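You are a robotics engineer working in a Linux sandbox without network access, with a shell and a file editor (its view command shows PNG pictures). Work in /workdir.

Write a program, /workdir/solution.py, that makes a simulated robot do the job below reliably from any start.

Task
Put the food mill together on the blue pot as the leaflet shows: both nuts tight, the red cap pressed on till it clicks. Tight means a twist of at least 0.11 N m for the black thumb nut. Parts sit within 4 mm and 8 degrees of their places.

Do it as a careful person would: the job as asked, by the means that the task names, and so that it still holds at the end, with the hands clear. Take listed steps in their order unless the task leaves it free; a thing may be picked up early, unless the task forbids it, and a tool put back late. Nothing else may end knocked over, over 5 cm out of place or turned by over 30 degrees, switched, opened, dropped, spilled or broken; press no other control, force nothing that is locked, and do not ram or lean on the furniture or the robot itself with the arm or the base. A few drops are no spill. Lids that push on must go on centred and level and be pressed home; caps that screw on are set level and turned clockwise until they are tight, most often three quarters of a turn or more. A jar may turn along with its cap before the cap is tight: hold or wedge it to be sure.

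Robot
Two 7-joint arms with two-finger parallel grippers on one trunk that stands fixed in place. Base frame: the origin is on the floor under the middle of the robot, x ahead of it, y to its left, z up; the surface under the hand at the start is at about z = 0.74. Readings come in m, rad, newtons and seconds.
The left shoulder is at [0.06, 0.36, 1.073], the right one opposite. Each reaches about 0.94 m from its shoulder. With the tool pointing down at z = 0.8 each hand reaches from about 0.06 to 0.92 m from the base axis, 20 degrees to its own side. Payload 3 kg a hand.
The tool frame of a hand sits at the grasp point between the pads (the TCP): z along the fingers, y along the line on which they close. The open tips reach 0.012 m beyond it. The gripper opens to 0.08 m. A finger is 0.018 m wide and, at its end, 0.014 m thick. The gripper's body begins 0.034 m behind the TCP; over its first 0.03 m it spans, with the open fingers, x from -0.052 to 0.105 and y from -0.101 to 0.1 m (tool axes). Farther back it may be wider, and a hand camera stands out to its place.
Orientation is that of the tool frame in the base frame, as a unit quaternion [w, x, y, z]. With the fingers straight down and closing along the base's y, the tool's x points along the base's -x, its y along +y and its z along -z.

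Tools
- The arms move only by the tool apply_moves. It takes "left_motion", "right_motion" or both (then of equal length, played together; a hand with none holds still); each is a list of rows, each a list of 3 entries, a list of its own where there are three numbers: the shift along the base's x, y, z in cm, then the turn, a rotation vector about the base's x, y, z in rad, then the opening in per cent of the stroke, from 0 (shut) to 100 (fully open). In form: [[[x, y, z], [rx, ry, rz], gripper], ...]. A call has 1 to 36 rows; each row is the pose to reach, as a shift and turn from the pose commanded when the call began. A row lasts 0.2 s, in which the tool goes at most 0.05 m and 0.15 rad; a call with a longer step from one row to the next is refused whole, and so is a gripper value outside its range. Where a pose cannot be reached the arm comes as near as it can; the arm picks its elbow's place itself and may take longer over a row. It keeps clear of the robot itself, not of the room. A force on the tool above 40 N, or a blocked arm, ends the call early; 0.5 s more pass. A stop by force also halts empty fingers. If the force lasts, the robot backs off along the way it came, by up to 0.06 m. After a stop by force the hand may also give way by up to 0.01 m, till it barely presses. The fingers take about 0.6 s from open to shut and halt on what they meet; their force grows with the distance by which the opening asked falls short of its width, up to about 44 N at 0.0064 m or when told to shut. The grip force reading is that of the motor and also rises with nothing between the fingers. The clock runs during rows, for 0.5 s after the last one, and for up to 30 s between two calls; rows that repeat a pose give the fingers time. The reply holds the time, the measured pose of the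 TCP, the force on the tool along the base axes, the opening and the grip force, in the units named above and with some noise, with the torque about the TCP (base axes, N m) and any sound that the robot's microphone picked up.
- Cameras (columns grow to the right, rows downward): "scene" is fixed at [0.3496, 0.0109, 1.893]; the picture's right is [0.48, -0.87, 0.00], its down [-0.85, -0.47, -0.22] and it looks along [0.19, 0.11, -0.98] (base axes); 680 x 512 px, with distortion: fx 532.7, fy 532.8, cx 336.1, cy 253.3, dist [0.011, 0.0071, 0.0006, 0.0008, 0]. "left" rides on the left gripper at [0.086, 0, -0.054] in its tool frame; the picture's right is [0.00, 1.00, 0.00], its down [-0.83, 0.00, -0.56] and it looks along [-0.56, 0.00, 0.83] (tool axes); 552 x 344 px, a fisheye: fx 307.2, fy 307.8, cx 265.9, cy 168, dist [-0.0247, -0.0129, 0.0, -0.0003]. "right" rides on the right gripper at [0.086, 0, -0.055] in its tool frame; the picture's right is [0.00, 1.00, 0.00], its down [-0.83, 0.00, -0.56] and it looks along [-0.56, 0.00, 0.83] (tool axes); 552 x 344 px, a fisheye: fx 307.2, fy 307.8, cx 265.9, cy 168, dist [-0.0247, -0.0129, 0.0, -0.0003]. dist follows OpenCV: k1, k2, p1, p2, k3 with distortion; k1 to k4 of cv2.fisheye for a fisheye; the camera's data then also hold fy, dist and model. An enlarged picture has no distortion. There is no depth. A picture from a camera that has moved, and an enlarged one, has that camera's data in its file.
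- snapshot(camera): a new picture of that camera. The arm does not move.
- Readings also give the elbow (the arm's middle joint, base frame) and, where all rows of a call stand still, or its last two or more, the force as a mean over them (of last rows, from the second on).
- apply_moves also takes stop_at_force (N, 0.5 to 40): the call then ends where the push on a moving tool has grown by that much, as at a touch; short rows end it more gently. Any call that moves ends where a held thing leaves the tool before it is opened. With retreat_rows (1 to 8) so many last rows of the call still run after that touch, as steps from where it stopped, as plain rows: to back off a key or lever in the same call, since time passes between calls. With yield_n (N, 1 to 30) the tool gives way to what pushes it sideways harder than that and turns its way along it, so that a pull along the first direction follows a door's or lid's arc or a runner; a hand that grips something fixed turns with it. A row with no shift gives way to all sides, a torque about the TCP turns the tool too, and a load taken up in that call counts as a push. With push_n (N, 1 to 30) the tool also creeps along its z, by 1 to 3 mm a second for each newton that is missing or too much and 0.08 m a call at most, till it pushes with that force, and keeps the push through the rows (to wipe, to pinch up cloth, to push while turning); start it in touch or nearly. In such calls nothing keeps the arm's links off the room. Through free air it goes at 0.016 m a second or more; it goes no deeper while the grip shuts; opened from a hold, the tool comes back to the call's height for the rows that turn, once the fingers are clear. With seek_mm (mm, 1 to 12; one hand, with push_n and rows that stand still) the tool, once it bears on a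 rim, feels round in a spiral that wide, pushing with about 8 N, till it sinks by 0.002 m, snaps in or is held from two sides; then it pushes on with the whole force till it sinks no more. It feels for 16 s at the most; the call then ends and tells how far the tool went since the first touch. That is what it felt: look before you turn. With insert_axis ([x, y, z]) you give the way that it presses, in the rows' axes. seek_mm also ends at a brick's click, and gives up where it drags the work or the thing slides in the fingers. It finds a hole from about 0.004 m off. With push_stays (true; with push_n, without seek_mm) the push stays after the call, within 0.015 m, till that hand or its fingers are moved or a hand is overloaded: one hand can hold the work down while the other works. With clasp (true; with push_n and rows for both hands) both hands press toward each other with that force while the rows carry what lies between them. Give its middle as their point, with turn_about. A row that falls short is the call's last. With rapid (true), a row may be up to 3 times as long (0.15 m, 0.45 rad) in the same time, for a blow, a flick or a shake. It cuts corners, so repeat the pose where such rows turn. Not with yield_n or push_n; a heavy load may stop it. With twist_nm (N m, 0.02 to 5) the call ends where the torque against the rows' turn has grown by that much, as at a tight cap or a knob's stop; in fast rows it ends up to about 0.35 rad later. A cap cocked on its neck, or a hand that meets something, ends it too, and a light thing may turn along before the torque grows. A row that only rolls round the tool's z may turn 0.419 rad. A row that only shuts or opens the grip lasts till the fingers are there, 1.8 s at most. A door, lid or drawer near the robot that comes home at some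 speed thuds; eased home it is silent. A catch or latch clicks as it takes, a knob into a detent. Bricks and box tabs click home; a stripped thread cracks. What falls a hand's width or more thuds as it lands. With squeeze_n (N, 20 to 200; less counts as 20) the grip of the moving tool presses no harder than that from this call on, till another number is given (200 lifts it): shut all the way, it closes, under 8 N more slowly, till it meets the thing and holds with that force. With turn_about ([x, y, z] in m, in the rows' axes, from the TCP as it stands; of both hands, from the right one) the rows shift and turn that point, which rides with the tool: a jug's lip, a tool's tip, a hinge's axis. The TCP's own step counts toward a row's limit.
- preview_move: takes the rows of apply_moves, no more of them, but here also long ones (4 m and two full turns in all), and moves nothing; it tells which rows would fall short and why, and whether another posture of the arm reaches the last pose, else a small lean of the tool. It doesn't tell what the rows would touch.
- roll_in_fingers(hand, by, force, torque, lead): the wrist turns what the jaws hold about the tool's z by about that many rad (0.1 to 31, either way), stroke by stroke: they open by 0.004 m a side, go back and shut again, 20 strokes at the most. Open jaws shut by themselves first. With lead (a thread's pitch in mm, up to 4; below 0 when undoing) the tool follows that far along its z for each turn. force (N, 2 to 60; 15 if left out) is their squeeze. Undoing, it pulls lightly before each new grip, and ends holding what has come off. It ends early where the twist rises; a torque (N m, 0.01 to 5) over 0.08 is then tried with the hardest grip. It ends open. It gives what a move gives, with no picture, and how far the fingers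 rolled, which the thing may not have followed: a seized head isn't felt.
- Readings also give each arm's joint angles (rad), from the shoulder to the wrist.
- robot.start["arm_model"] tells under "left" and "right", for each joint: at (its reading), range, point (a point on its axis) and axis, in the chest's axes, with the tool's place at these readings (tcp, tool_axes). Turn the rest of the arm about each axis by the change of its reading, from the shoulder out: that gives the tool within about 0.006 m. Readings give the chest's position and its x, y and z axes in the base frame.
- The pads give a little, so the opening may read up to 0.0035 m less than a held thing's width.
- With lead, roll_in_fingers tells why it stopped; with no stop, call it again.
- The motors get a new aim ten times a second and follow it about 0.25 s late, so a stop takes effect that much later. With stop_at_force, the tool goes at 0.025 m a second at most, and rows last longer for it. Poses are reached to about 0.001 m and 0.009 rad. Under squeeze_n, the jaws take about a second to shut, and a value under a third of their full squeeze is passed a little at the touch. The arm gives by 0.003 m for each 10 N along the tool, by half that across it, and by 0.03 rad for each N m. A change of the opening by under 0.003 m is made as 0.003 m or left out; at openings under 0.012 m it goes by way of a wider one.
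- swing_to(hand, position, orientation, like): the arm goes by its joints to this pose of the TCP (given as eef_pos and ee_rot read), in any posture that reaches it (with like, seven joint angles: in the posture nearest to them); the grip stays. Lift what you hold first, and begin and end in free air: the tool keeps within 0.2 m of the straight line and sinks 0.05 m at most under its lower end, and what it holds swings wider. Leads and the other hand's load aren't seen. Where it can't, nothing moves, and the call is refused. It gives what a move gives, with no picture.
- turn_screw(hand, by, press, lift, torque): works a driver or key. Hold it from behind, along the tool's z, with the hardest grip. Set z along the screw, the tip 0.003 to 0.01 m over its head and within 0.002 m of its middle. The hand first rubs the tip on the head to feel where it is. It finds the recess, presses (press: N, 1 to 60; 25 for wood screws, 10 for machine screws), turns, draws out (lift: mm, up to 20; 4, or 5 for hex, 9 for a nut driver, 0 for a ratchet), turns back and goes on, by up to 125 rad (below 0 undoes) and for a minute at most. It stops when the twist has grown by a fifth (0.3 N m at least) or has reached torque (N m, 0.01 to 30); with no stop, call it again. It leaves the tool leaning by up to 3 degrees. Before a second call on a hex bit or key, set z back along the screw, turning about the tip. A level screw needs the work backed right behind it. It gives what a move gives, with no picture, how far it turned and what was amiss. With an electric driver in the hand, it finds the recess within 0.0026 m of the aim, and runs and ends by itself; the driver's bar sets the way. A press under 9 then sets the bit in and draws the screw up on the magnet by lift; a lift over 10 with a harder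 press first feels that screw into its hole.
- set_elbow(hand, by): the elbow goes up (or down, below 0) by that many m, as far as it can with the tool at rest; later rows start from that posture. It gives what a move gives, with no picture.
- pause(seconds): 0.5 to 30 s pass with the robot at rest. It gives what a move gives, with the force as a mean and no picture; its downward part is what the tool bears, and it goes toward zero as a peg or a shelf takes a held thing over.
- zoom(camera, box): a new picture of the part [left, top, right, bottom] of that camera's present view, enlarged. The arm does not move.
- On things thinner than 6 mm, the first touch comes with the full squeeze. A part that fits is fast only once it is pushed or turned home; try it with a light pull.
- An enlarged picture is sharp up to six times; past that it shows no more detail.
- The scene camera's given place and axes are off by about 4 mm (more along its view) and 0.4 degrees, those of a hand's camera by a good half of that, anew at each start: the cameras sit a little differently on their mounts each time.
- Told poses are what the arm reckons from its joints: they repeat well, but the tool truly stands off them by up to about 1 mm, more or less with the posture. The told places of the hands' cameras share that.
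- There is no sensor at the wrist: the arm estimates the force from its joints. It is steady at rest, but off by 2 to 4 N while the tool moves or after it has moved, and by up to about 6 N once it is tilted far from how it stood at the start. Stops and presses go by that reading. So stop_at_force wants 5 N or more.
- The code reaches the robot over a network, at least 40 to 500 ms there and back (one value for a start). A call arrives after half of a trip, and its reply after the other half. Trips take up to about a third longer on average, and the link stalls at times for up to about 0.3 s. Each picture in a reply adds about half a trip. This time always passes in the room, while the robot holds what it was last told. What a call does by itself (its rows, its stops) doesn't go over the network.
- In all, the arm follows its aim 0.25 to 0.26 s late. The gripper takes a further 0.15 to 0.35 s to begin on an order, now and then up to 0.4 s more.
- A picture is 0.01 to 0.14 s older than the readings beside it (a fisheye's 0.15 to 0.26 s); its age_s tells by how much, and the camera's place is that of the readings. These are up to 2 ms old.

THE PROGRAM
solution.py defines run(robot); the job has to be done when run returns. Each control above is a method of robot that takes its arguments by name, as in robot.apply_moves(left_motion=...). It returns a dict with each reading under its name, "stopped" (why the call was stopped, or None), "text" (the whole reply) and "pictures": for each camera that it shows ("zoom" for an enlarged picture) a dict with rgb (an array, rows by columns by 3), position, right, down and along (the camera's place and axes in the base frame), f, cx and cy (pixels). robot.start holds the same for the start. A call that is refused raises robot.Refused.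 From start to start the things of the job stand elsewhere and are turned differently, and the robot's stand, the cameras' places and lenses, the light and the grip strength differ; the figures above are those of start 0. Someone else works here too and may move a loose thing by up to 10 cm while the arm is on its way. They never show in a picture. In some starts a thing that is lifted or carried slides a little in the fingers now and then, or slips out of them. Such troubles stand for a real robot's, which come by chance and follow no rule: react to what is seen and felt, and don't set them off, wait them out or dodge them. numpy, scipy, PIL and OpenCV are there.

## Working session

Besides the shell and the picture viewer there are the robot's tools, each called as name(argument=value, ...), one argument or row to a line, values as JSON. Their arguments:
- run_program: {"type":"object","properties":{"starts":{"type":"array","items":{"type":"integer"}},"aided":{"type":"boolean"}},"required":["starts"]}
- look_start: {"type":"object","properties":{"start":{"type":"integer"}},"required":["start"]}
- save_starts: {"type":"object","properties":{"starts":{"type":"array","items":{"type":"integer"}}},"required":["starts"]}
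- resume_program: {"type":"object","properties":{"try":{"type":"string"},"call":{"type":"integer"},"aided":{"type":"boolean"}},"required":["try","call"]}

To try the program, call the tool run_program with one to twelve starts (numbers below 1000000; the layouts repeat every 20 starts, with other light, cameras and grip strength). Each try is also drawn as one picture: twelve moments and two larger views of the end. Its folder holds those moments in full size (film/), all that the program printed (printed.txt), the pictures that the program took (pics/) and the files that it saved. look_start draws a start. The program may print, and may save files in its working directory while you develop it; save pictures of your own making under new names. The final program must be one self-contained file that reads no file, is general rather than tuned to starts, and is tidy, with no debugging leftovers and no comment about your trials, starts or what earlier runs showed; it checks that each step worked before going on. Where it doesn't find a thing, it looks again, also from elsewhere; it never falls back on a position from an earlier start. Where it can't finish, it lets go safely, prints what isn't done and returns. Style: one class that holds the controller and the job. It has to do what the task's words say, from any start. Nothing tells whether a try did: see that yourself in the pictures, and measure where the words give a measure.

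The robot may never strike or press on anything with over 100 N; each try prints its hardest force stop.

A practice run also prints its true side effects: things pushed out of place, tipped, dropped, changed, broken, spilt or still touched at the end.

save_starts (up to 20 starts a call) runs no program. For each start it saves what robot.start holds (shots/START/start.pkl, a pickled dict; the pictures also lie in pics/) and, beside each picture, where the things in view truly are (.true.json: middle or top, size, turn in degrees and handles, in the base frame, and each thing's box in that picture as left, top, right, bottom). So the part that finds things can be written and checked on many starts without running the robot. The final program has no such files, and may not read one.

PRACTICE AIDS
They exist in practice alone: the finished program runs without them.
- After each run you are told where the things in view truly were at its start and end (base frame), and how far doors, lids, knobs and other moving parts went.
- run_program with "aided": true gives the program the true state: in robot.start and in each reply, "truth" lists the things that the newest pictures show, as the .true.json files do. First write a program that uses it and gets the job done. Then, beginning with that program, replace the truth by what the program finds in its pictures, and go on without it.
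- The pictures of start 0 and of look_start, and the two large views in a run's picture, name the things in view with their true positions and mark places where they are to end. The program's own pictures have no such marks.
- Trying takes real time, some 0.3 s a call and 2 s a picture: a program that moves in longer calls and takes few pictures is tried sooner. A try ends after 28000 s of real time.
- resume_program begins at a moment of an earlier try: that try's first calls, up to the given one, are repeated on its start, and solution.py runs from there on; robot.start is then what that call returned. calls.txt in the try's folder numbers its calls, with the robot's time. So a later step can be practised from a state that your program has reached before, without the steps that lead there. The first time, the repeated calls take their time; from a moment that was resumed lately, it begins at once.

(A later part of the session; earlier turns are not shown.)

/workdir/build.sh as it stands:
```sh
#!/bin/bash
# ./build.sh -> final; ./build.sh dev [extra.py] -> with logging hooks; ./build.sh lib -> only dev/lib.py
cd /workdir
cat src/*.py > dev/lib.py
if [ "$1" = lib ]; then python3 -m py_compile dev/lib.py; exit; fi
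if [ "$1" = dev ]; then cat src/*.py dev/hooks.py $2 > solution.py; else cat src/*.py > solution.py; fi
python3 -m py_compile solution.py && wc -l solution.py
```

run_program(
  starts=[165,164,168,171,173,175,179,181],
  aided=true,
)

```text
start 165: the program ran to its end; ended at 554 s after 307 calls; force stops 0; side effects: none; picture: runs/046_start165/film.png
truly, at the start (base frame, m): blue enamel pot middle [0.673, 0.266, 0.78], turned -11.0 degrees; mill hopper middle [0.672, 0.522, 0.788], turned -95.0 degrees; sieve disc middle [0.743, -0.176, 0.757], turned -68.0 degrees; mill paddle middle [0.656, 0.082, 0.79], turned -133.0 degrees; spacer sleeve middle [0.532, 0.259, 0.754], turned 2.0 degrees; cross bar middle [0.546, 0.626, 0.752], turned -104.0 degrees; mill crank middle [0.635, -0.101, 0.771], turned 108.0 degrees; black thumb nut middle [0.458, 0.003, 0.748], turned 32.0 degrees; black thumb nut middle [0.548, 0.167, 0.748], turned -72.0 degrees; red spindle cap middle [0.788, 0.042, 0.757], turned -45.0 degrees; hopper board middle [0.628, 0.526, 0.744], turned -95.0 degrees; paddle board middle [0.661, -0.051, 0.752], turned -87.0 degrees
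truly, at the end (base frame, m): blue enamel pot middle [0.673, 0.266, 0.78], turned -11.0 degrees; mill hopper middle [0.673, 0.267, 0.841], turned -114.0 degrees; sieve disc middle [0.673, 0.266, 0.812], turned -129.0 degrees; mill paddle middle [0.673, 0.266, 0.85], turned -114.0 degrees; spacer sleeve middle [0.532, 0.259, 0.754], turned 2.0 degrees; cross bar middle [0.546, 0.626, 0.752], turned -104.0 degrees; mill crank middle [0.635, -0.101, 0.771], turned 108.0 degrees; black thumb nut middle [0.458, 0.003, 0.748], turned 32.0 degrees; black thumb nut middle [0.548, 0.167, 0.748], turned -72.0 degrees; red spindle cap middle [0.788, 0.042, 0.757], turned -45.0 degrees; hopper board middle [0.628, 0.526, 0.744], turned -95.0 degrees
disc: the disc slipped out of the fingers
DROP paddle 39 [([7.0, -13.0, 51.0], 9)]
paddle: the paddle slipped out of the fingers
ok paddle 337.5
DROP paddle 29 [([2.0, -14.0, 50.0], 7)]
paddle: the paddle slipped out of the fingers
ok paddle 447.0
DROP paddle 48 [([0.0, 13.0, 50.0], 8)]
paddle: the paddle slipped out of the fingers
ok paddle 549.7
end t=553.6 calls=307 cpu=97 real=774

start 164: the program ran to its end; ended at 541 s after 272 calls; force stops 0; side effects: none; picture: runs/046_start164/film.png
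truly, at the start (base frame, m): blue enamel pot middle [0.614, 0.187, 0.78], turned 11.0 degrees; mill hopper middle [0.576, 0.504, 0.788], turned -79.0 degrees; sieve disc middle [0.61, -0.19, 0.757], turned -90.0 degrees; mill paddle middle [0.61, -0.06, 0.794], turned -90.0 degrees; spacer sleeve middle [0.671, -0.311, 0.754], turned 52.0 degrees; cross bar middle [0.419, 0.455, 0.752], turned -102.0 degrees; mill crank middle [0.505, -0.164, 0.771], turned -90.0 degrees; black thumb nut middle [0.385, 0.128, 0.748], turned 58.0 degrees; black thumb nut middle [0.459, -0.084, 0.756], turned 37.0 degrees; red spindle cap middle [0.412, -0.153, 0.757], turned -119.0 degrees; paddle board middle [0.53, -0.125, 0.752], turned -90.0 degrees; food mill leaflet middle [0.903, 0.201, 0.873], turned -85.0 degrees; hopper board middle [0.532, 0.495, 0.744], turned -79.0 degrees
truly, at the end (base frame, m): blue enamel pot middle [0.614, 0.187, 0.78], turned 11.0 degrees; mill hopper middle [0.614, 0.186, 0.841], turned -122.0 degrees; sieve disc middle [0.614, 0.186, 0.812], turned -32.0 degrees; mill paddle middle [0.614, 0.186, 0.85], turned -122.0 degrees; spacer sleeve middle [0.671, -0.311, 0.754], turned 52.0 degrees; cross bar middle [0.419, 0.455, 0.752], turned -102.0 degrees; mill crank middle [0.505, -0.164, 0.771], turned -90.0 degrees; black thumb nut middle [0.385, 0.128, 0.748], turned 58.0 degrees; black thumb nut middle [0.459, -0.084, 0.756], turned 37.0 degrees; red spindle cap middle [0.412, -0.153, 0.757], turned -119.0 degrees; hopper board middle [0.532, 0.495, 0.744], turned -79.0 degrees
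DROP paddle 49 [([5.0, -13.0, 51.0], 11)]
paddle: the paddle slipped out of the fingers
ok paddle 309.8
DROP paddle 43 [([-6.0, 13.0, 50.0], 9)]
paddle: the paddle slipped out of the fingers
ok paddle 426.5
DROP paddle 46 [([-8.0, 11.0, 50.0], 8)]
paddle: the paddle slipped out of the fingers
ok paddle 535.8
end t=540.9 calls=272 cpu=93 real=741

start 168: the program ran to its end; ended at 527 s after 296 calls; force stops 0; side effects: none; picture: runs/046_start168/film.png
truly, at the start (base frame, m): blue enamel pot middle [0.627, 0.223, 0.78], turned -16.0 degrees; mill hopper middle [0.683, 0.473, 0.788], turned -93.0 degrees; sieve disc middle [0.756, -0.196, 0.757], turned -173.0 degrees; mill paddle middle [0.772, -0.053, 0.791], turned 99.0 degrees; spacer sleeve middle [0.477, 0.138, 0.754], turned 121.0 degrees; cross bar middle [0.518, 0.586, 0.752], turned -69.0 degrees; mill crank middle [0.653, -0.039, 0.771], turned -102.0 degrees; black thumb nut middle [0.491, 0.188, 0.748], turned -172.0 degrees; black thumb nut middle [0.648, 0.05, 0.756], turned -27.0 degrees; red spindle cap middle [0.453, 0.037, 0.749], turned 101.0 degrees; paddle board middle [0.636, -0.079, 0.752], turned -92.0 degrees; hopper board middle [0.63, 0.513, 0.744], turned -89.0 degrees
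truly, at the end (base frame, m): blue enamel pot middle [0.627, 0.223, 0.78], turned -16.0 degrees; mill hopper middle [0.628, 0.223, 0.841], turned -104.0 degrees; sieve disc middle [0.627, 0.223, 0.812], turned -114.0 degrees; mill paddle middle [0.628, 0.222, 0.85], turned 76.0 degrees; spacer sleeve middle [0.477, 0.138, 0.754], turned 121.0 degrees; cross bar middle [0.518, 0.586, 0.752], turned -69.0 degrees; mill crank middle [0.653, -0.039, 0.771], turned -102.0 degrees; black thumb nut middle [0.491, 0.188, 0.748], turned -172.0 degrees; black thumb nut middle [0.648, 0.05, 0.756], turned -27.0 degrees; red spindle cap middle [0.453, 0.037, 0.749], turned 101.0 degrees; hopper board middle [0.63, 0.513, 0.744], turned -89.0 degrees
DROP paddle 18 [([-1.0, -9.0, 51.0], 4)]
paddle: the paddle slipped out of the fingers
ok paddle 311.6
DROP paddle 27 [([8.0, -11.0, 51.0], 7)]
paddle: the paddle slipped out of the fingers
ok paddle 418.8
DROP paddle 17 [([4.0, 15.0, 51.0], 7)]
paddle: the paddle slipped out of the fingers
ok paddle 522.8
end t=526.8 calls=296 cpu=97 real=731

start 171: the program ran to its end; ended at 707 s after 364 calls; force stops 0; side effects: none; picture: runs/046_start171/film.png
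truly, at the start (base frame, m): blue enamel pot middle [0.749, 0.263, 0.78], turned -141.0 degrees; mill hopper middle [0.699, 0.545, 0.788], turned -89.0 degrees; sieve disc middle [0.79, -0.262, 0.754], turned -26.0 degrees; mill paddle middle [0.811, 0.051, 0.787], turned -60.0 degrees; spacer sleeve middle [0.702, 0.119, 0.754], turned -56.0 degrees; cross bar middle [0.557, 0.517, 0.752], turned 82.0 degrees; mill crank middle [0.704, -0.098, 0.771], turned 93.0 degrees; black thumb nut middle [0.587, 0.06, 0.752], turned 179.0 degrees; black thumb nut middle [0.534, 0.142, 0.748], turned 46.0 degrees; red spindle cap middle [0.616, -0.21, 0.757], turned -157.0 degrees; paddle board middle [0.714, -0.098, 0.752], turned -93.0 degrees; hopper board middle [0.654, 0.544, 0.744], turned -89.0 degrees
truly, at the end (base frame, m): blue enamel pot middle [0.749, 0.263, 0.78], turned -141.0 degrees; mill hopper middle [0.749, 0.263, 0.841], turned -113.0 degrees; sieve disc middle [0.749, 0.263, 0.812], turned -71.0 degrees; mill paddle middle [0.749, 0.263, 0.85], turned 67.0 degrees; spacer sleeve middle [0.702, 0.119, 0.754], turned -56.0 degrees; cross bar middle [0.557, 0.517, 0.752], turned 82.0 degrees; mill crank middle [0.704, -0.098, 0.771], turned 93.0 degrees; black thumb nut middle [0.587, 0.06, 0.752], turned 179.0 degrees; black thumb nut middle [0.534, 0.142, 0.748], turned 46.0 degrees; red spindle cap middle [0.616, -0.21, 0.757], turned -157.0 degrees; hopper board middle [0.654, 0.544, 0.744], turned -89.0 degrees
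disc: the disc is no longer where it was
DROP paddle 19 [([3.0, -14.0, 50.0], 9)]
paddle: the paddle slipped out of the fingers
paddle: the paddle slipped out of the fingers
ok paddle 488.8
DROP paddle 8 [([-3.0, -14.0, 51.0], 5)]
paddle: the paddle slipped out of the fingers
ok paddle 595.5
DROP paddle 12 [([1.0, 14.0, 50.0], 8)]
paddle: the paddle slipped out of the fingers
ok paddle 702.6
end t=707.1 calls=364 cpu=119 real=914

start 173: the program ran to its end; ended at 697 s after 297 calls; force stops 0; side effects: none; picture: runs/046_start173/film.png
truly, at the start (base frame, m): blue enamel pot middle [0.66, 0.224, 0.78], turned -166.0 degrees; mill hopper middle [0.589, 0.491, 0.788], turned -89.0 degrees; sieve disc middle [0.726, -0.215, 0.757], turned 158.0 degrees; mill paddle middle [0.451, -0.082, 0.791], turned 94.0 degrees; spacer sleeve middle [0.532, 0.06, 0.754], turned 119.0 degrees; cross bar middle [0.44, 0.563, 0.752], turned -95.0 degrees; mill crank middle [0.558, -0.124, 0.771], turned -123.0 degrees; black thumb nut middle [0.463, 0.109, 0.748], turned 41.0 degrees; black thumb nut middle [0.491, 0.194, 0.748], turned -155.0 degrees; red spindle cap middle [0.508, -0.299, 0.749], turned 47.0 degrees; paddle board middle [0.58, -0.125, 0.752], turned -90.0 degrees; hopper board middle [0.544, 0.491, 0.744], turned -89.0 degrees; food mill leaflet middle [0.948, 0.203, 0.873], turned -104.0 degrees
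truly, at the end (base frame, m): blue enamel pot middle [0.66, 0.224, 0.78], turned -166.0 degrees; mill hopper middle [0.66, 0.225, 0.84], turned -103.0 degrees; sieve disc middle [0.66, 0.225, 0.812], turned -158.0 degrees; mill paddle middle [0.66, 0.224, 0.85], turned 77.0 degrees; spacer sleeve middle [0.532, 0.06, 0.754], turned 119.0 degrees; cross bar middle [0.44, 0.563, 0.752], turned -95.0 degrees; mill crank middle [0.558, -0.124, 0.771], turned -123.0 degrees; black thumb nut middle [0.463, 0.109, 0.748], turned 41.0 degrees; black thumb nut middle [0.491, 0.194, 0.748], turned -155.0 degrees; red spindle cap middle [0.508, -0.299, 0.749], turned 47.0 degrees; hopper board middle [0.544, 0.491, 0.744], turned -89.0 degrees
DROP paddle 17 [([14.0, 3.0, 62.0], 9)]
paddle: the paddle slipped out of the fingers
ok paddle 414.2
DROP paddle 30 [([-3.0, 14.0, 50.0], 8)]
paddle: the paddle slipped out of the fingers
ok paddle 551.3
DROP paddle 44 [([8.0, -11.0, 51.0], 7)]
paddle: the paddle slipped out of the fingers
ok paddle 691.6
end t=696.9 calls=297 cpu=94 real=855

start 175: the program ran to its end; ended at 1230 s after 739 calls; force stops 0; side effects: none; picture: runs/046_start175/film.png
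truly, at the start (base frame, m): blue enamel pot middle [0.669, 0.116, 0.78], turned 168.0 degrees; mill hopper middle [0.681, 0.409, 0.788], turned -90.0 degrees; sieve disc middle [0.787, -0.238, 0.756], turned -146.0 degrees; mill paddle middle [0.509, 0.005, 0.783], turned -175.0 degrees; spacer sleeve middle [0.603, -0.392, 0.754], turned 91.0 degrees; cross bar middle [0.483, 0.308, 0.751], turned -99.0 degrees; mill crank middle [0.594, -0.272, 0.771], turned -26.0 degrees; black thumb nut middle [0.54, -0.201, 0.756], turned -159.0 degrees; black thumb nut middle [0.743, -0.053, 0.748], turned -92.0 degrees; red spindle cap middle [0.68, -0.154, 0.757], turned -44.0 degrees; paddle board middle [0.63, -0.225, 0.752], turned -90.0 degrees
truly, at the end (base frame, m): blue enamel pot middle [0.669, 0.116, 0.78], turned 168.0 degrees; mill hopper middle [0.669, 0.117, 0.841], turned -126.0 degrees; sieve disc middle [0.669, 0.116, 0.812], turned -116.0 degrees; mill paddle middle [0.659, 0.141, 0.855], turned 116.0 degrees; spacer sleeve middle [0.603, -0.392, 0.754], turned 91.0 degrees; cross bar middle [0.483, 0.308, 0.751], turned -99.0 degrees; mill crank middle [0.594, -0.272, 0.771], turned -26.0 degrees; black thumb nut middle [0.54, -0.201, 0.756], turned -159.0 degrees; black thumb nut middle [0.743, -0.053, 0.748], turned -92.0 degrees; red spindle cap middle [0.68, -0.154, 0.757], turned -44.0 degrees; food mill leaflet middle [0.916, 0.097, 0.873], turned -92.0 degrees; hopper board middle [0.636, 0.409, 0.744], turned -90.0 degrees; paddle board middle [0.63, -0.225, 0.752], turned -90.0 degrees
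DROP paddle 7 [([-21.0, -1.0, 61.0], 20)]
paddle: the paddle slipped out of the fingers
ok paddle 288.4
DROP paddle 44 [([-11.0, 24.0, 55.0], 37)]
paddle: the paddle slipped out of the fingers
paddle: the paddle is nowhere to be seen
paddle: the paddle is nowhere to be seen
paddle: the paddle is nowhere to be seen
paddle: the paddle is nowhere to be seen
paddle: the paddle is nowhere to be seen
paddle: the paddle is nowhere to be seen
paddle: the paddle is nowhere to be seen
end t=1230.3 calls=739 cpu=285 real=1534

start 179: the program ran to its end; ended at 1428 s after 730 calls; force stops 0; side effects: none; picture: runs/046_start179/film.png
truly, at the start (base frame, m): blue enamel pot middle [0.649, 0.1, 0.78], turned -129.0 degrees; mill hopper middle [0.626, 0.467, 0.788], turned -89.0 degrees; sieve disc middle [0.66, -0.24, 0.757], turned -90.0 degrees; mill paddle middle [0.761, -0.077, 0.784], turned 0.0 degrees; spacer sleeve middle [0.506, 0.051, 0.754], turned 170.0 degrees; cross bar middle [0.475, 0.198, 0.744], turned 111.0 degrees; mill crank middle [0.555, -0.214, 0.771], turned -90.0 degrees; black thumb nut middle [0.448, 0.037, 0.748], turned 169.0 degrees; black thumb nut middle [0.399, -0.322, 0.748], turned 33.0 degrees; red spindle cap middle [0.74, -0.364, 0.749], turned -146.0 degrees; paddle board middle [0.58, -0.175, 0.752], turned -90.0 degrees; food mill leaflet middle [0.917, 0.115, 0.873], turned -86.0 degrees
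truly, at the end (base frame, m): blue enamel pot middle [0.649, 0.1, 0.78], turned -129.0 degrees; mill hopper middle [0.649, 0.1, 0.841], turned -114.0 degrees; sieve disc middle [0.647, 0.101, 0.812], turned -46.0 degrees; mill paddle middle [0.661, 0.119, 0.853], turned 79.0 degrees; spacer sleeve middle [0.506, 0.051, 0.754], turned 170.0 degrees; cross bar middle [0.475, 0.198, 0.744], turned 111.0 degrees; mill crank middle [0.555, -0.214, 0.771], turned -90.0 degrees; black thumb nut middle [0.448, 0.037, 0.748], turned 169.0 degrees; black thumb nut middle [0.399, -0.322, 0.748], turned 33.0 degrees; red spindle cap middle [0.74, -0.364, 0.749], turned -146.0 degrees; hopper board middle [0.581, 0.466, 0.744], turned -89.0 degrees
DROP paddle 26 [([12.0, 19.0, 53.0], 38)]
paddle: the paddle slipped out of the fingers
paddle: the paddle is nowhere to be seen
paddle: the paddle is nowhere to be seen
paddle: the paddle is nowhere to be seen
paddle: the paddle is nowhere to be seen
paddle: the paddle is nowhere to be seen
paddle: the paddle is nowhere to be seen
paddle: the paddle is nowhere to be seen
paddle: the paddle is nowhere to be seen
end t=1427.6 calls=730 cpu=261 real=1605

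start 181: the program ran to its end; ended at 545 s after 296 calls; force stops 0; side effects: none; picture: runs/046_start181/film.png
truly, at the start (base frame, m): blue enamel pot middle [0.645, 0.172, 0.78], turned -67.0 degrees; mill hopper middle [0.656, 0.572, 0.788], turned -85.0 degrees; sieve disc middle [0.826, -0.161, 0.757], turned 3.0 degrees; mill paddle middle [0.719, -0.028, 0.791], turned -177.0 degrees; spacer sleeve middle [0.503, 0.295, 0.754], turned 95.0 degrees; cross bar middle [0.485, 0.471, 0.752], turned -74.0 degrees; mill crank middle [0.647, -0.136, 0.771], turned 23.0 degrees; black thumb nut middle [0.529, -0.18, 0.756], turned -57.0 degrees; black thumb nut middle [0.569, -0.136, 0.756], turned -87.0 degrees; red spindle cap middle [0.744, -0.221, 0.757], turned 110.0 degrees; paddle board middle [0.671, -0.116, 0.752], turned -88.0 degrees
truly, at the end (base frame, m): blue enamel pot middle [0.645, 0.172, 0.78], turned -67.0 degrees; mill hopper middle [0.645, 0.172, 0.841], turned -123.0 degrees; sieve disc middle [0.645, 0.172, 0.812], turned 2.0 degrees; mill paddle middle [0.645, 0.171, 0.85], turned -123.0 degrees; spacer sleeve middle [0.503, 0.295, 0.754], turned 95.0 degrees; cross bar middle [0.485, 0.471, 0.752], turned -74.0 degrees; mill crank middle [0.647, -0.136, 0.771], turned 23.0 degrees; black thumb nut middle [0.529, -0.18, 0.756], turned -57.0 degrees; black thumb nut middle [0.569, -0.136, 0.756], turned -87.0 degrees; red spindle cap middle [0.744, -0.221, 0.757], turned 110.0 degrees; hopper board middle [0.611, 0.568, 0.744], turned -85.0 degrees
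DROP paddle 13 [([5.0, 14.0, 51.0], 7)]
paddle: the paddle slipped out of the fingers
ok paddle 309.7
DROP paddle 28 [([1.0, 14.0, 51.0], 8)]
paddle: the paddle slipped out of the fingers
ok paddle 422.2
DROP paddle 7 [([6.0, 14.0, 52.0], 7)]
paddle: the paddle slipped out of the fingers
ok paddle 540.5
end t=544.8 calls=296 cpu=96 real=750
```

```bash
cd /workdir && ./build.sh && cp solution.py old/solution_047.py && cp -r src old/src_047 && diff solution.py old/solution_037.py; awk 'length > 120' solution.py | wc -l; python3 -m pyflakes solution.py 2>&1 | head
```

```text
1563 solution.py
732d731
<     A disc that lies askew in the hopper may be taken with the hand upright; it squares up in the pads.
752c751
<     ways = [(shift(slide * MM, 0, middle + rise * MM) @ spin(turn) @ TOOL_DOWN @ pitch(angle) @ offset,
---
>     return [(shift(slide * MM, 0, middle + rise * MM) @ spin(turn) @ TOOL_DOWN @ pitch(angle) @ offset,
755,759d753
<     if name == "disc" and at[2, 3] > TABLE + 40 * MM and tilt_of(at) < 35 * DEG:
<         upright = [inverse(at) @ levelled(at @ shift(z=middle)) @ spin(turn) @ TOOL_DOWN @ offset for turn in turns]
<         ways += [(grasp, np.arcsin(grasp[2, 0]), 1 + 20 * abs(grasp[2, 1]))
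<                  for grasp in upright if abs(grasp[2, 1]) < 10 * DEG]
<     return ways
1154c1148
<             grasp = grasp @ shift(z=-np.clip(floor + 2 * MM - carry(at @ grasp, tips)[:, 2].min(), 0, 3 * MM))
---
>             grasp = grasp @ shift(z=-np.clip(floor + MM - carry(at @ grasp, tips)[:, 2].min(), 0, 3 * MM))
1333c1327
<         """Lower the load onto the table or a board, and let it go; by feel, as it may have slid in the fingers."""
---
>         """Lower the load onto the table or a board, and let it go."""
1335,1336c1329
<         self.travel(hand, shift(z=0.09) @ tool, settle=0)
<         self.feel(hand, shift(z=BOARD + 12 * MM) @ tool, force=9)
---
>         self.travel(hand, shift(z=BOARD + 12 * MM) @ tool, settle=0)
1535c1528
<         for attempt in range(12):
---
>         for attempt in range(8):
0
python3.13: No module named pyflakes
```

run_program(
  starts=[200,201,202,203,204,205,206,207,208,209,210,216],
)

```text
start 200: the program ran to its end; ended at 1324 s after 543 calls; force stops 0; side effects: none; picture: runs/047_start200/film.png
truly, at the start (base frame, m): blue enamel pot middle [0.603, 0.143, 0.78], turned 178.0 degrees; mill hopper middle [0.636, 0.442, 0.788], turned 72.0 degrees; sieve disc middle [0.608, -0.299, 0.754], turned -3.0 degrees; mill paddle middle [0.61, 0.016, 0.786], turned -84.0 degrees; spacer sleeve middle [0.449, 0.217, 0.754], turned 34.0 degrees; cross bar middle [0.396, 0.274, 0.744], turned -88.0 degrees; mill crank middle [0.564, -0.165, 0.771], turned 103.0 degrees; black thumb nut middle [0.601, -0.408, 0.748], turned -14.0 degrees; black thumb nut middle [0.499, -0.093, 0.756], turned 73.0 degrees; red spindle cap middle [0.458, -0.013, 0.757], turned -59.0 degrees; hopper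 board middle [0.591, 0.406, 0.744], turned -89.0 degrees; paddle board middle [0.59, -0.142, 0.752], turned -89.0 degrees; food mill leaflet middle [0.961, 0.135, 0.873], turned -97.0 degrees
truly, at the end (base frame, m): blue enamel pot middle [0.602, 0.144, 0.78], turned 173.0 degrees; mill hopper middle [0.603, 0.143, 0.841], turned 36.0 degrees; sieve disc middle [0.602, 0.143, 0.812], turned 25.0 degrees; mill paddle middle [0.603, 0.143, 0.851], turned 37.0 degrees; spacer sleeve middle [0.603, 0.143, 0.845], turned -27.0 degrees; cross bar middle [0.603, 0.144, 0.864], turned -144.0 degrees; mill crank middle [0.622, 0.118, 0.891], turned -53.0 degrees; black thumb nut middle [0.523, 0.087, 0.876], turned -16.0 degrees; black thumb nut middle [0.683, 0.2, 0.876], turned 16.0 degrees; red spindle cap middle [0.603, 0.142, 0.891], turned -58.0 degrees
nut 2: nut 2 isn't tight yet
the food mill is together

start 201: the program ran to its end; ended at 1173 s after 472 calls; force stops 0; side effects: none; picture: runs/047_start201/film.png
truly, at the start (base frame, m): blue enamel pot middle [0.645, 0.172, 0.78], turned -67.0 degrees; mill hopper middle [0.656, 0.572, 0.788], turned -85.0 degrees; sieve disc middle [0.826, -0.161, 0.757], turned 3.0 degrees; mill paddle middle [0.719, -0.028, 0.791], turned -177.0 degrees; spacer sleeve middle [0.503, 0.295, 0.754], turned 95.0 degrees; cross bar middle [0.485, 0.471, 0.752], turned -74.0 degrees; mill crank middle [0.647, -0.136, 0.771], turned 23.0 degrees; black thumb nut middle [0.529, -0.18, 0.756], turned -57.0 degrees; black thumb nut middle [0.569, -0.136, 0.756], turned -87.0 degrees; red spindle cap middle [0.744, -0.221, 0.757], turned 110.0 degrees; hopper board middle [0.611, 0.568,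 0.744], turned -85.0 degrees; paddle board middle [0.671, -0.116, 0.752], turned -88.0 degrees; food mill leaflet middle [0.93, 0.269, 0.873], turned -98.0 degrees
truly, at the end (base frame, m): blue enamel pot middle [0.645, 0.171, 0.78], turned -67.0 degrees; mill hopper middle [0.645, 0.171, 0.841], turned -128.0 degrees; sieve disc middle [0.644, 0.171, 0.812], turned -39.0 degrees; mill paddle middle [0.645, 0.17, 0.851], turned -127.0 degrees; spacer sleeve middle [0.645, 0.17, 0.845], turned 91.0 degrees; cross bar middle [0.645, 0.17, 0.864], turned -127.0 degrees; mill crank middle [0.67, 0.151, 0.89], turned -37.0 degrees; black thumb nut middle [0.704, 0.249, 0.876], turned -75.0 degrees; black thumb nut middle [0.585, 0.093, 0.876], turned -89.0 degrees; red spindle cap middle [0.646, 0.169, 0.892], turned 96.0 degrees; hopper board middle [0.611, 0.568, 0.744], turned -85.0 degrees
nut 1: the nut 1 is no longer where it was
the food mill is together

start 202: the program ran to its end; ended at 1314 s after 435 calls; force stops 0; side effects: none; picture: runs/047_start202/film.png
truly, at the start (base frame, m): blue enamel pot middle [0.562, 0.066, 0.78], turned 9.0 degrees; mill hopper middle [0.603, 0.318, 0.788], turned 90.0 degrees; sieve disc middle [0.668, -0.31, 0.757], turned 165.0 degrees; mill paddle middle [0.723, -0.007, 0.783], turned 81.0 degrees; spacer sleeve middle [0.432, 0.026, 0.754], turned 110.0 degrees; cross bar middle [0.445, 0.426, 0.752], turned 87.0 degrees; mill crank middle [0.543, -0.213, 0.771], turned -143.0 degrees; black thumb nut middle [0.537, -0.407, 0.748], turned -134.0 degrees; black thumb nut middle [0.436, -0.413, 0.748], turned 23.0 degrees; red spindle cap middle [0.511, -0.319, 0.757], turned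 -103.0 degrees; paddle board middle [0.58, -0.225, 0.752], turned -90.0 degrees; hopper board middle [0.568, 0.37, 0.744], turned -98.0 degrees; food mill leaflet middle [0.943, 0.076, 0.873], turned -106.0 degrees
truly, at the end (base frame, m): blue enamel pot middle [0.561, 0.066, 0.78], turned 9.0 degrees; mill hopper middle [0.563, 0.066, 0.841], turned 53.0 degrees; sieve disc middle [0.564, 0.066, 0.812], turned -164.0 degrees; mill paddle middle [0.564, 0.065, 0.85], turned 54.0 degrees; spacer sleeve middle [0.564, 0.065, 0.845], turned -179.0 degrees; cross bar middle [0.563, 0.065, 0.864], turned 53.0 degrees; mill crank middle [0.588, 0.047, 0.891], turned -36.0 degrees; black thumb nut middle [0.621, 0.145, 0.876], turned -105.0 degrees; black thumb nut middle [0.504, -0.013, 0.876], turned 25.0 degrees; red spindle cap middle [0.564, 0.065, 0.891], turned -59.0 degrees
the food mill is together

start 203: the program ran to its end; ended at 1137 s after 423 calls; force stops 0; side effects: none; picture: runs/047_start203/film.png
truly, at the start (base frame, m): blue enamel pot middle [0.595, 0.044, 0.78], turned 170.0 degrees; mill hopper middle [0.571, 0.424, 0.788], turned 68.0 degrees; sieve disc middle [0.684, -0.339, 0.756], turned 116.0 degrees; mill paddle middle [0.465, -0.125, 0.791], turned 115.0 degrees; spacer sleeve middle [0.795, -0.176, 0.754], turned -50.0 degrees; cross bar middle [0.4, 0.299, 0.752], turned -81.0 degrees; mill crank middle [0.506, -0.241, 0.771], turned 153.0 degrees; black thumb nut middle [0.566, -0.312, 0.756], turned -35.0 degrees; black thumb nut middle [0.391, 0.036, 0.748], turned -154.0 degrees; red spindle cap middle [0.502, -0.317, 0.757], turned -102.0 degrees; paddle board middle [0.53, -0.225, 0.752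], turned -90.0 degrees; food mill leaflet middle [0.892, 0.102, 0.873], turned -81.0 degrees; hopper board middle [0.521, 0.381, 0.744], turned -85.0 degrees
truly, at the end (base frame, m): blue enamel pot middle [0.594, 0.043, 0.78], turned 170.0 degrees; mill hopper middle [0.594, 0.042, 0.841], turned 56.0 degrees; sieve disc middle [0.594, 0.042, 0.812], turned 155.0 degrees; mill paddle middle [0.594, 0.042, 0.851], turned 56.0 degrees; spacer sleeve middle [0.594, 0.042, 0.845], turned -40.0 degrees; cross bar middle [0.594, 0.042, 0.864], turned -124.0 degrees; mill crank middle [0.569, 0.059, 0.891], turned 146.0 degrees; black thumb nut middle [0.539, -0.039, 0.876], turned 15.0 degrees; black thumb nut middle [0.65, 0.123, 0.876], turned 149.0 degrees; red spindle cap middle [0.593, 0.042, 0.891], turned -72.0 degrees; hopper board middle [0.521, 0.381, 0.744], turned -85.0 degrees
the food mill is together

start 204: the program ran to its end; ended at 1169 s after 481 calls; force stops 0; side effects: none; picture: runs/047_start204/film.png
truly, at the start (base frame, m): blue enamel pot middle [0.614, 0.187, 0.78], turned 11.0 degrees; mill hopper middle [0.576, 0.504, 0.788], turned -79.0 degrees; sieve disc middle [0.61, -0.19, 0.757], turned -90.0 degrees; mill paddle middle [0.61, -0.06, 0.794], turned -90.0 degrees; spacer sleeve middle [0.671, -0.31, 0.754], turned 52.0 degrees; cross bar middle [0.419, 0.455, 0.752], turned -102.0 degrees; mill crank middle [0.505, -0.164, 0.771], turned -90.0 degrees; black thumb nut middle [0.385, 0.128, 0.748], turned 58.0 degrees; black thumb nut middle [0.459, -0.084, 0.756], turned 37.0 degrees; red spindle cap middle [0.412, -0.153, 0.757], turned -119.0 degrees; paddle board middle [0.53, -0.125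, 0.752], turned -90.0 degrees; food mill leaflet middle [0.903, 0.202, 0.873], turned -85.0 degrees; hopper board middle [0.532, 0.495, 0.744], turned -79.0 degrees
truly, at the end (base frame, m): blue enamel pot middle [0.614, 0.186, 0.78], turned 11.0 degrees; mill hopper middle [0.614, 0.187, 0.841], turned -123.0 degrees; sieve disc middle [0.614, 0.185, 0.812], turned -30.0 degrees; mill paddle middle [0.614, 0.186, 0.851], turned -123.0 degrees; spacer sleeve middle [0.614, 0.185, 0.845], turned 112.0 degrees; cross bar middle [0.614, 0.186, 0.864], turned -123.0 degrees; mill crank middle [0.64, 0.169, 0.891], turned -33.0 degrees; black thumb nut middle [0.668, 0.269, 0.876], turned 47.0 degrees; black thumb nut middle [0.56, 0.105, 0.876], turned 37.0 degrees; red spindle cap middle [0.615, 0.186, 0.891], turned -82.0 degrees; hopper board middle [0.532, 0.495, 0.744], turned -79.0 degrees
cap: the cap is no longer where it was
the food mill is together

start 205: the program ran to its end; ended at 3768 s after 1701 calls; force stops 0; side effects: none; picture: runs/047_start205/film.png
truly, at the start (base frame, m): blue enamel pot middle [0.674, 0.266, 0.78], turned -11.0 degrees; mill hopper middle [0.673, 0.522, 0.788], turned -95.0 degrees; sieve disc middle [0.743, -0.176, 0.757], turned -68.0 degrees; mill paddle middle [0.656, 0.082, 0.79], turned -133.0 degrees; spacer sleeve middle [0.532, 0.259, 0.754], turned 2.0 degrees; cross bar middle [0.546, 0.626, 0.752], turned -104.0 degrees; mill crank middle [0.635, -0.101, 0.771], turned 108.0 degrees; black thumb nut middle [0.458, 0.003, 0.748], turned 32.0 degrees; black thumb nut middle [0.548, 0.167, 0.748], turned -72.0 degrees; red spindle cap middle [0.788, 0.042, 0.757], turned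 -45.0 degrees; paddle board middle [0.661, -0.051, 0.752], turned -87.0 degrees; hopper board middle [0.628, 0.526, 0.744], turned -95.0 degrees
truly, at the end (base frame, m): blue enamel pot middle [0.675, 0.266, 0.78], turned -9.0 degrees; mill hopper middle [0.674, 0.267, 0.841], turned -124.0 degrees; sieve disc middle [0.675, 0.266, 0.812], turned -47.0 degrees; mill paddle middle [0.674, 0.266, 0.85], turned 57.0 degrees; spacer sleeve middle [0.675, 0.266, 0.845], turned -38.0 degrees; cross bar middle [0.674, 0.267, 0.864], turned -124.0 degrees; mill crank middle [0.637, -0.195, 0.756], turned 113.0 degrees; black thumb nut middle [0.62, 0.186, 0.876], turned 23.0 degrees; black thumb nut middle [0.729, 0.349, 0.876], turned -169.0 degrees; red spindle cap middle [0.788, 0.042, 0.757], turned -45.0 degrees; hopper board middle [0.628, 0.526, 0.744], turned -95.0 degrees
crank: the crank slipped out of the fingers
crank: the crank slipped out of the fingers
crank: the crank is nowhere to be seen
crank: the crank is nowhere to be seen
crank: the crank is nowhere to be seen
crank: the crank is nowhere to be seen
crank: the crank is nowhere to be seen
crank: the crank is nowhere to be seen
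crank: the crank is nowhere to be seen
crank: the crank is nowhere to be seen
crank: the crank is nowhere to be seen
crank: the crank is nowhere to be seen
not done: crank, cap

start 206: the program ran to its end; ended at 4008 s after 1668 calls; force stops 0; side effects: none; picture: runs/047_start206/film.png
truly, at the start (base frame, m): blue enamel pot middle [0.565, 0.161, 0.78], turned -27.0 degrees; mill hopper middle [0.53, 0.447, 0.788], turned -115.0 degrees; sieve disc middle [0.607, -0.229, 0.757], turned 152.0 degrees; mill paddle middle [0.56, -0.06, 0.794], turned -90.0 degrees; spacer sleeve middle [0.327, 0.142, 0.754], turned -40.0 degrees; cross bar middle [0.344, 0.496, 0.752], turned 100.0 degrees; mill crank middle [0.439, -0.111, 0.771], turned -175.0 degrees; black thumb nut middle [0.308, -0.198, 0.752], turned -87.0 degrees; black thumb nut middle [0.653, -0.058, 0.748], turned 29.0 degrees; red spindle cap middle [0.569, -0.334, 0.749], turned 51.0 degrees; paddle board middle [0.48, -0.125, 0.752], turned -90.0 degrees; food mill leaflet middle [0.832, 0.17, 0.873], turned -76.0 degrees; hopper board middle [0.478, 0.473, 0.744], turned -92.0 degrees
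truly, at the end (base frame, m): blue enamel pot middle [0.565, 0.16, 0.78], turned -27.0 degrees; mill hopper middle [0.565, 0.16, 0.841], turned -128.0 degrees; sieve disc middle [0.564, 0.16, 0.812], turned -175.0 degrees; mill paddle middle [0.565, 0.16, 0.85], turned -128.0 degrees; spacer sleeve middle [0.564, 0.161, 0.845], turned -55.0 degrees; cross bar middle [0.564, 0.16, 0.864], turned 52.0 degrees; mill crank middle [0.44, -0.111, 0.771], turned -175.0 degrees; black thumb nut middle [0.49, -0.221, 0.759], turned 8.0 degrees; black thumb nut middle [0.625, 0.238, 0.876], turned 19.0 degrees; red spindle cap middle [0.569, -0.334, 0.749], turned 51.0 degrees; hopper board middle [0.478, 0.473, 0.744], turned -92.0 degrees
nut 2: the nut 2 slipped out of the fingers
nut 2: the nut 2 is nowhere to be seen
nut 2: the nut 2 is nowhere to be seen
nut 2: the nut 2 is nowhere to be seen
nut 2: the nut 2 is nowhere to be seen
nut 2: the nut 2 is nowhere to be seen
nut 2: the nut 2 is nowhere to be seen
nut 2: the nut 2 is nowhere to be seen
nut 2: the nut 2 is nowhere to be seen
nut 2: the nut 2 is nowhere to be seen
nut 2: the nut 2 is nowhere to be seen
nut 2: the nut 2 is nowhere to be seen
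not done: nut 2, crank, cap

start 207: the program ran to its end; ended at 1386 s after 505 calls; force stops 0; side effects: none; picture: runs/047_start207/film.png
truly, at the start (base frame, m): blue enamel pot middle [0.524, 0.163, 0.78], turned 64.0 degrees; mill hopper middle [0.525, 0.434, 0.788], turned 69.0 degrees; sieve disc middle [0.557, -0.228, 0.757], turned -144.0 degrees; mill paddle middle [0.351, -0.3, 0.782], turned 69.0 degrees; spacer sleeve middle [0.369, -0.194, 0.762], turned 149.0 degrees; cross bar middle [0.335, 0.246, 0.749], turned -85.0 degrees; mill crank middle [0.479, -0.117, 0.771], turned 155.0 degrees; black thumb nut middle [0.387, 0.098, 0.748], turned -86.0 degrees; black thumb nut middle [0.525, -0.007, 0.756], turned -63.0 degrees; red spindle cap middle [0.305, -0.083, 0.757], turned -132.0 degrees; paddle board middle [0.453, -0.129, 0.752], turned -88.0 degrees; food mill leaflet middle [0.856, 0.19, 0.873], turned -84.0 degrees
truly, at the end (base frame, m): blue enamel pot middle [0.524, 0.163, 0.78], turned 64.0 degrees; mill hopper middle [0.524, 0.163, 0.841], turned 48.0 degrees; sieve disc middle [0.524, 0.164, 0.812], turned -87.0 degrees; mill paddle middle [0.523, 0.164, 0.851], turned 49.0 degrees; spacer sleeve middle [0.523, 0.164, 0.845], turned 159.0 degrees; cross bar middle [0.523, 0.164, 0.864], turned -132.0 degrees; mill crank middle [0.5, 0.184, 0.891], turned 139.0 degrees; black thumb nut middle [0.459, 0.09, 0.876], turned -165.0 degrees; red spindle cap middle [0.522, 0.164, 0.892], turned -132.0 degrees; hopper board middle [0.468, 0.466, 0.744], turned -87.0 degrees
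disc: the disc slipped out of the fingers
bar: the bar is no longer where it was
the food mill is together

start 208: the program ran to its end; ended at 1345 s after 545 calls; force stops 0; side effects: none; picture: runs/047_start208/film.png
truly, at the start (base frame, m): blue enamel pot middle [0.627, 0.224, 0.78], turned -16.0 degrees; mill hopper middle [0.683, 0.473, 0.788], turned -93.0 degrees; sieve disc middle [0.757, -0.195, 0.757], turned -173.0 degrees; mill paddle middle [0.772, -0.053, 0.791], turned 99.0 degrees; spacer sleeve middle [0.477, 0.138, 0.754], turned 121.0 degrees; cross bar middle [0.518, 0.586, 0.752], turned -69.0 degrees; mill crank middle [0.653, -0.039, 0.771], turned -102.0 degrees; black thumb nut middle [0.49, 0.188, 0.748], turned -172.0 degrees; black thumb nut middle [0.647, 0.05, 0.756], turned -27.0 degrees; red spindle cap middle [0.453, 0.037, 0.749], turned 101.0 degrees; paddle board middle [0.636, -0.079, 0.752], turned -92.0 degrees; hopper board middle [0.63, 0.513, 0.744], turned -89.0 degrees; food mill leaflet middle [0.95, 0.242, 0.873], turned -85.0 degrees
truly, at the end (base frame, m): blue enamel pot middle [0.624, 0.225, 0.78], turned -20.0 degrees; mill hopper middle [0.624, 0.225, 0.841], turned -122.0 degrees; sieve disc middle [0.625, 0.225, 0.812], turned -130.0 degrees; mill paddle middle [0.625, 0.224, 0.85], turned 58.0 degrees; spacer sleeve middle [0.625, 0.224, 0.845], turned -2.0 degrees; cross bar middle [0.625, 0.224, 0.864], turned -122.0 degrees; mill crank middle [0.652, 0.208, 0.89], turned -32.0 degrees; black thumb nut middle [0.677, 0.308, 0.876], turned 61.0 degrees; black thumb nut middle [0.572, 0.142, 0.876], turned -106.0 degrees; red spindle cap middle [0.626, 0.224, 0.893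], turned 136.0 degrees; hopper board middle [0.63, 0.513, 0.744], turned -89.0 degrees
bar: the bar slipped out of the fingers
nut 2: nut 2 isn't tight yet
the food mill is together

start 209: the program ran to its end; ended at 1481 s after 590 calls; force stops 0; side effects: none; picture: runs/047_start209/film.png
truly, at the start (base frame, m): blue enamel pot middle [0.663, 0.233, 0.78], turned -69.0 degrees; mill hopper middle [0.642, 0.589, 0.788], turned -9.0 degrees; sieve disc middle [0.696, -0.198, 0.755], turned 99.0 degrees; mill paddle middle [0.77, 0.072, 0.789], turned -1.0 degrees; spacer sleeve middle [0.564, -0.135, 0.762], turned -108.0 degrees; cross bar middle [0.586, 0.4, 0.749], turned -171.0 degrees; mill crank middle [0.606, -0.025, 0.771], turned 69.0 degrees; black thumb nut middle [0.5, -0.04, 0.756], turned 41.0 degrees; black thumb nut middle [0.526, 0.171, 0.748], turned -66.0 degrees; red spindle cap middle [0.488, -0.102, 0.757], turned -36.0 degrees; paddle board middle [0.641, -0.041, 0.752], turned -96.0 degrees; hopper board middle [0.648, 0.552, 0.744], turned -86.0 degrees
truly, at the end (base frame, m): blue enamel pot middle [0.663, 0.232, 0.78], turned -70.0 degrees; mill hopper middle [0.663, 0.232, 0.841], turned 58.0 degrees; sieve disc middle [0.663, 0.232, 0.812], turned -86.0 degrees; mill paddle middle [0.663, 0.232, 0.851], turned 58.0 degrees; spacer sleeve middle [0.663, 0.232, 0.845], turned -97.0 degrees; cross bar middle [0.663, 0.232, 0.864], turned -122.0 degrees; mill crank middle [0.69, 0.216, 0.891], turned -32.0 degrees; black thumb nut middle [0.612, 0.149, 0.876], turned 63.0 degrees; black thumb nut middle [0.715, 0.316, 0.876], turned -165.0 degrees; red spindle cap middle [0.664, 0.231, 0.891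], turned -6.0 degrees; hopper board middle [0.648, 0.552, 0.744], turned -86.0 degrees
hopper: the hopper slipped out of the fingers
disc: the disc slipped out of the fingers
the food mill is together

start 210: the program ran to its end; ended at 1211 s after 418 calls; force stops 0; side effects: none; picture: runs/047_start210/film.png
truly, at the start (base frame, m): blue enamel pot middle [0.602, 0.101, 0.78], turned -39.0 degrees; mill hopper middle [0.585, 0.418, 0.788], turned -94.0 degrees; sieve disc middle [0.6, -0.284, 0.757], turned 92.0 degrees; mill paddle middle [0.582, -0.062, 0.79], turned -93.0 degrees; spacer sleeve middle [0.459, 0.082, 0.754], turned 77.0 degrees; cross bar middle [0.419, 0.393, 0.752], turned 84.0 degrees; mill crank middle [0.505, -0.214, 0.771], turned -90.0 degrees; black thumb nut middle [0.434, 0.019, 0.748], turned 160.0 degrees; black thumb nut middle [0.406, 0.11, 0.748], turned 87.0 degrees; red spindle cap middle [0.463, -0.293, 0.757], turned 148.0 degrees; paddle board middle [0.53, -0.175, 0.752], turned -90.0 degrees; hopper board middle [0.54, 0.421, 0.744], turned -94.0 degrees; food mill leaflet middle [0.893, 0.119, 0.873], turned -98.0 degrees
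truly, at the end (base frame, m): blue enamel pot middle [0.602, 0.101, 0.78], turned -38.0 degrees; mill hopper middle [0.602, 0.1, 0.841], turned -126.0 degrees; sieve disc middle [0.601, 0.1, 0.812], turned 157.0 degrees; mill paddle middle [0.602, 0.1, 0.851], turned -126.0 degrees; spacer sleeve middle [0.602, 0.1, 0.845], turned -9.0 degrees; cross bar middle [0.602, 0.1, 0.864], turned 54.0 degrees; mill crank middle [0.628, 0.081, 0.89], turned -36.0 degrees; black thumb nut middle [0.545, 0.021, 0.876], turned 154.0 degrees; black thumb nut middle [0.659, 0.18, 0.876], turned 26.0 degrees; red spindle cap middle [0.604, 0.099, 0.893], turned 178.0 degrees; hopper board middle [0.54, 0.421, 0.744], turned -94.0 degrees
the food mill is together

start 216: the program ran to its end; ended at 1146 s after 443 calls; force stops 0; side effects: none; picture: runs/047_start216/film.png
truly, at the start (base frame, m): blue enamel pot middle [0.56, 0.238, 0.78], turned -101.0 degrees; mill hopper middle [0.588, 0.538, 0.788], turned -89.0 degrees; sieve disc middle [0.686, -0.223, 0.757], turned 177.0 degrees; mill paddle middle [0.518, -0.264, 0.785], turned 102.0 degrees; spacer sleeve middle [0.484, 0.02, 0.762], turned 1.0 degrees; cross bar middle [0.438, 0.264, 0.744], turned 92.0 degrees; mill crank middle [0.508, -0.107, 0.771], turned -24.0 degrees; black thumb nut middle [0.677, 0.089, 0.748], turned 147.0 degrees; black thumb nut middle [0.416, -0.272, 0.748], turned 89.0 degrees; red spindle cap middle [0.471, -0.157, 0.757], turned 89.0 degrees; food mill leaflet middle [0.82, 0.212, 0.873], turned -87.0 degrees; paddle board middle [0.541, -0.095, 0.752], turned -91.0 degrees
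truly, at the end (base frame, m): blue enamel pot middle [0.559, 0.238, 0.78], turned -101.0 degrees; mill hopper middle [0.559, 0.238, 0.841], turned -120.0 degrees; sieve disc middle [0.559, 0.238, 0.812], turned -129.0 degrees; mill paddle middle [0.56, 0.238, 0.85], turned 60.0 degrees; spacer sleeve middle [0.56, 0.237, 0.845], turned -1.0 degrees; cross bar middle [0.559, 0.238, 0.864], turned 60.0 degrees; mill crank middle [0.586, 0.222, 0.891], turned -31.0 degrees; black thumb nut middle [0.609, 0.323, 0.876], turned 77.0 degrees; black thumb nut middle [0.51, 0.153, 0.876], turned 71.0 degrees; red spindle cap middle [0.56, 0.237, 0.891], turned 118.0 degrees; hopper board middle [0.543, 0.537, 0.744], turned -89.0 degrees
the food mill is together
```

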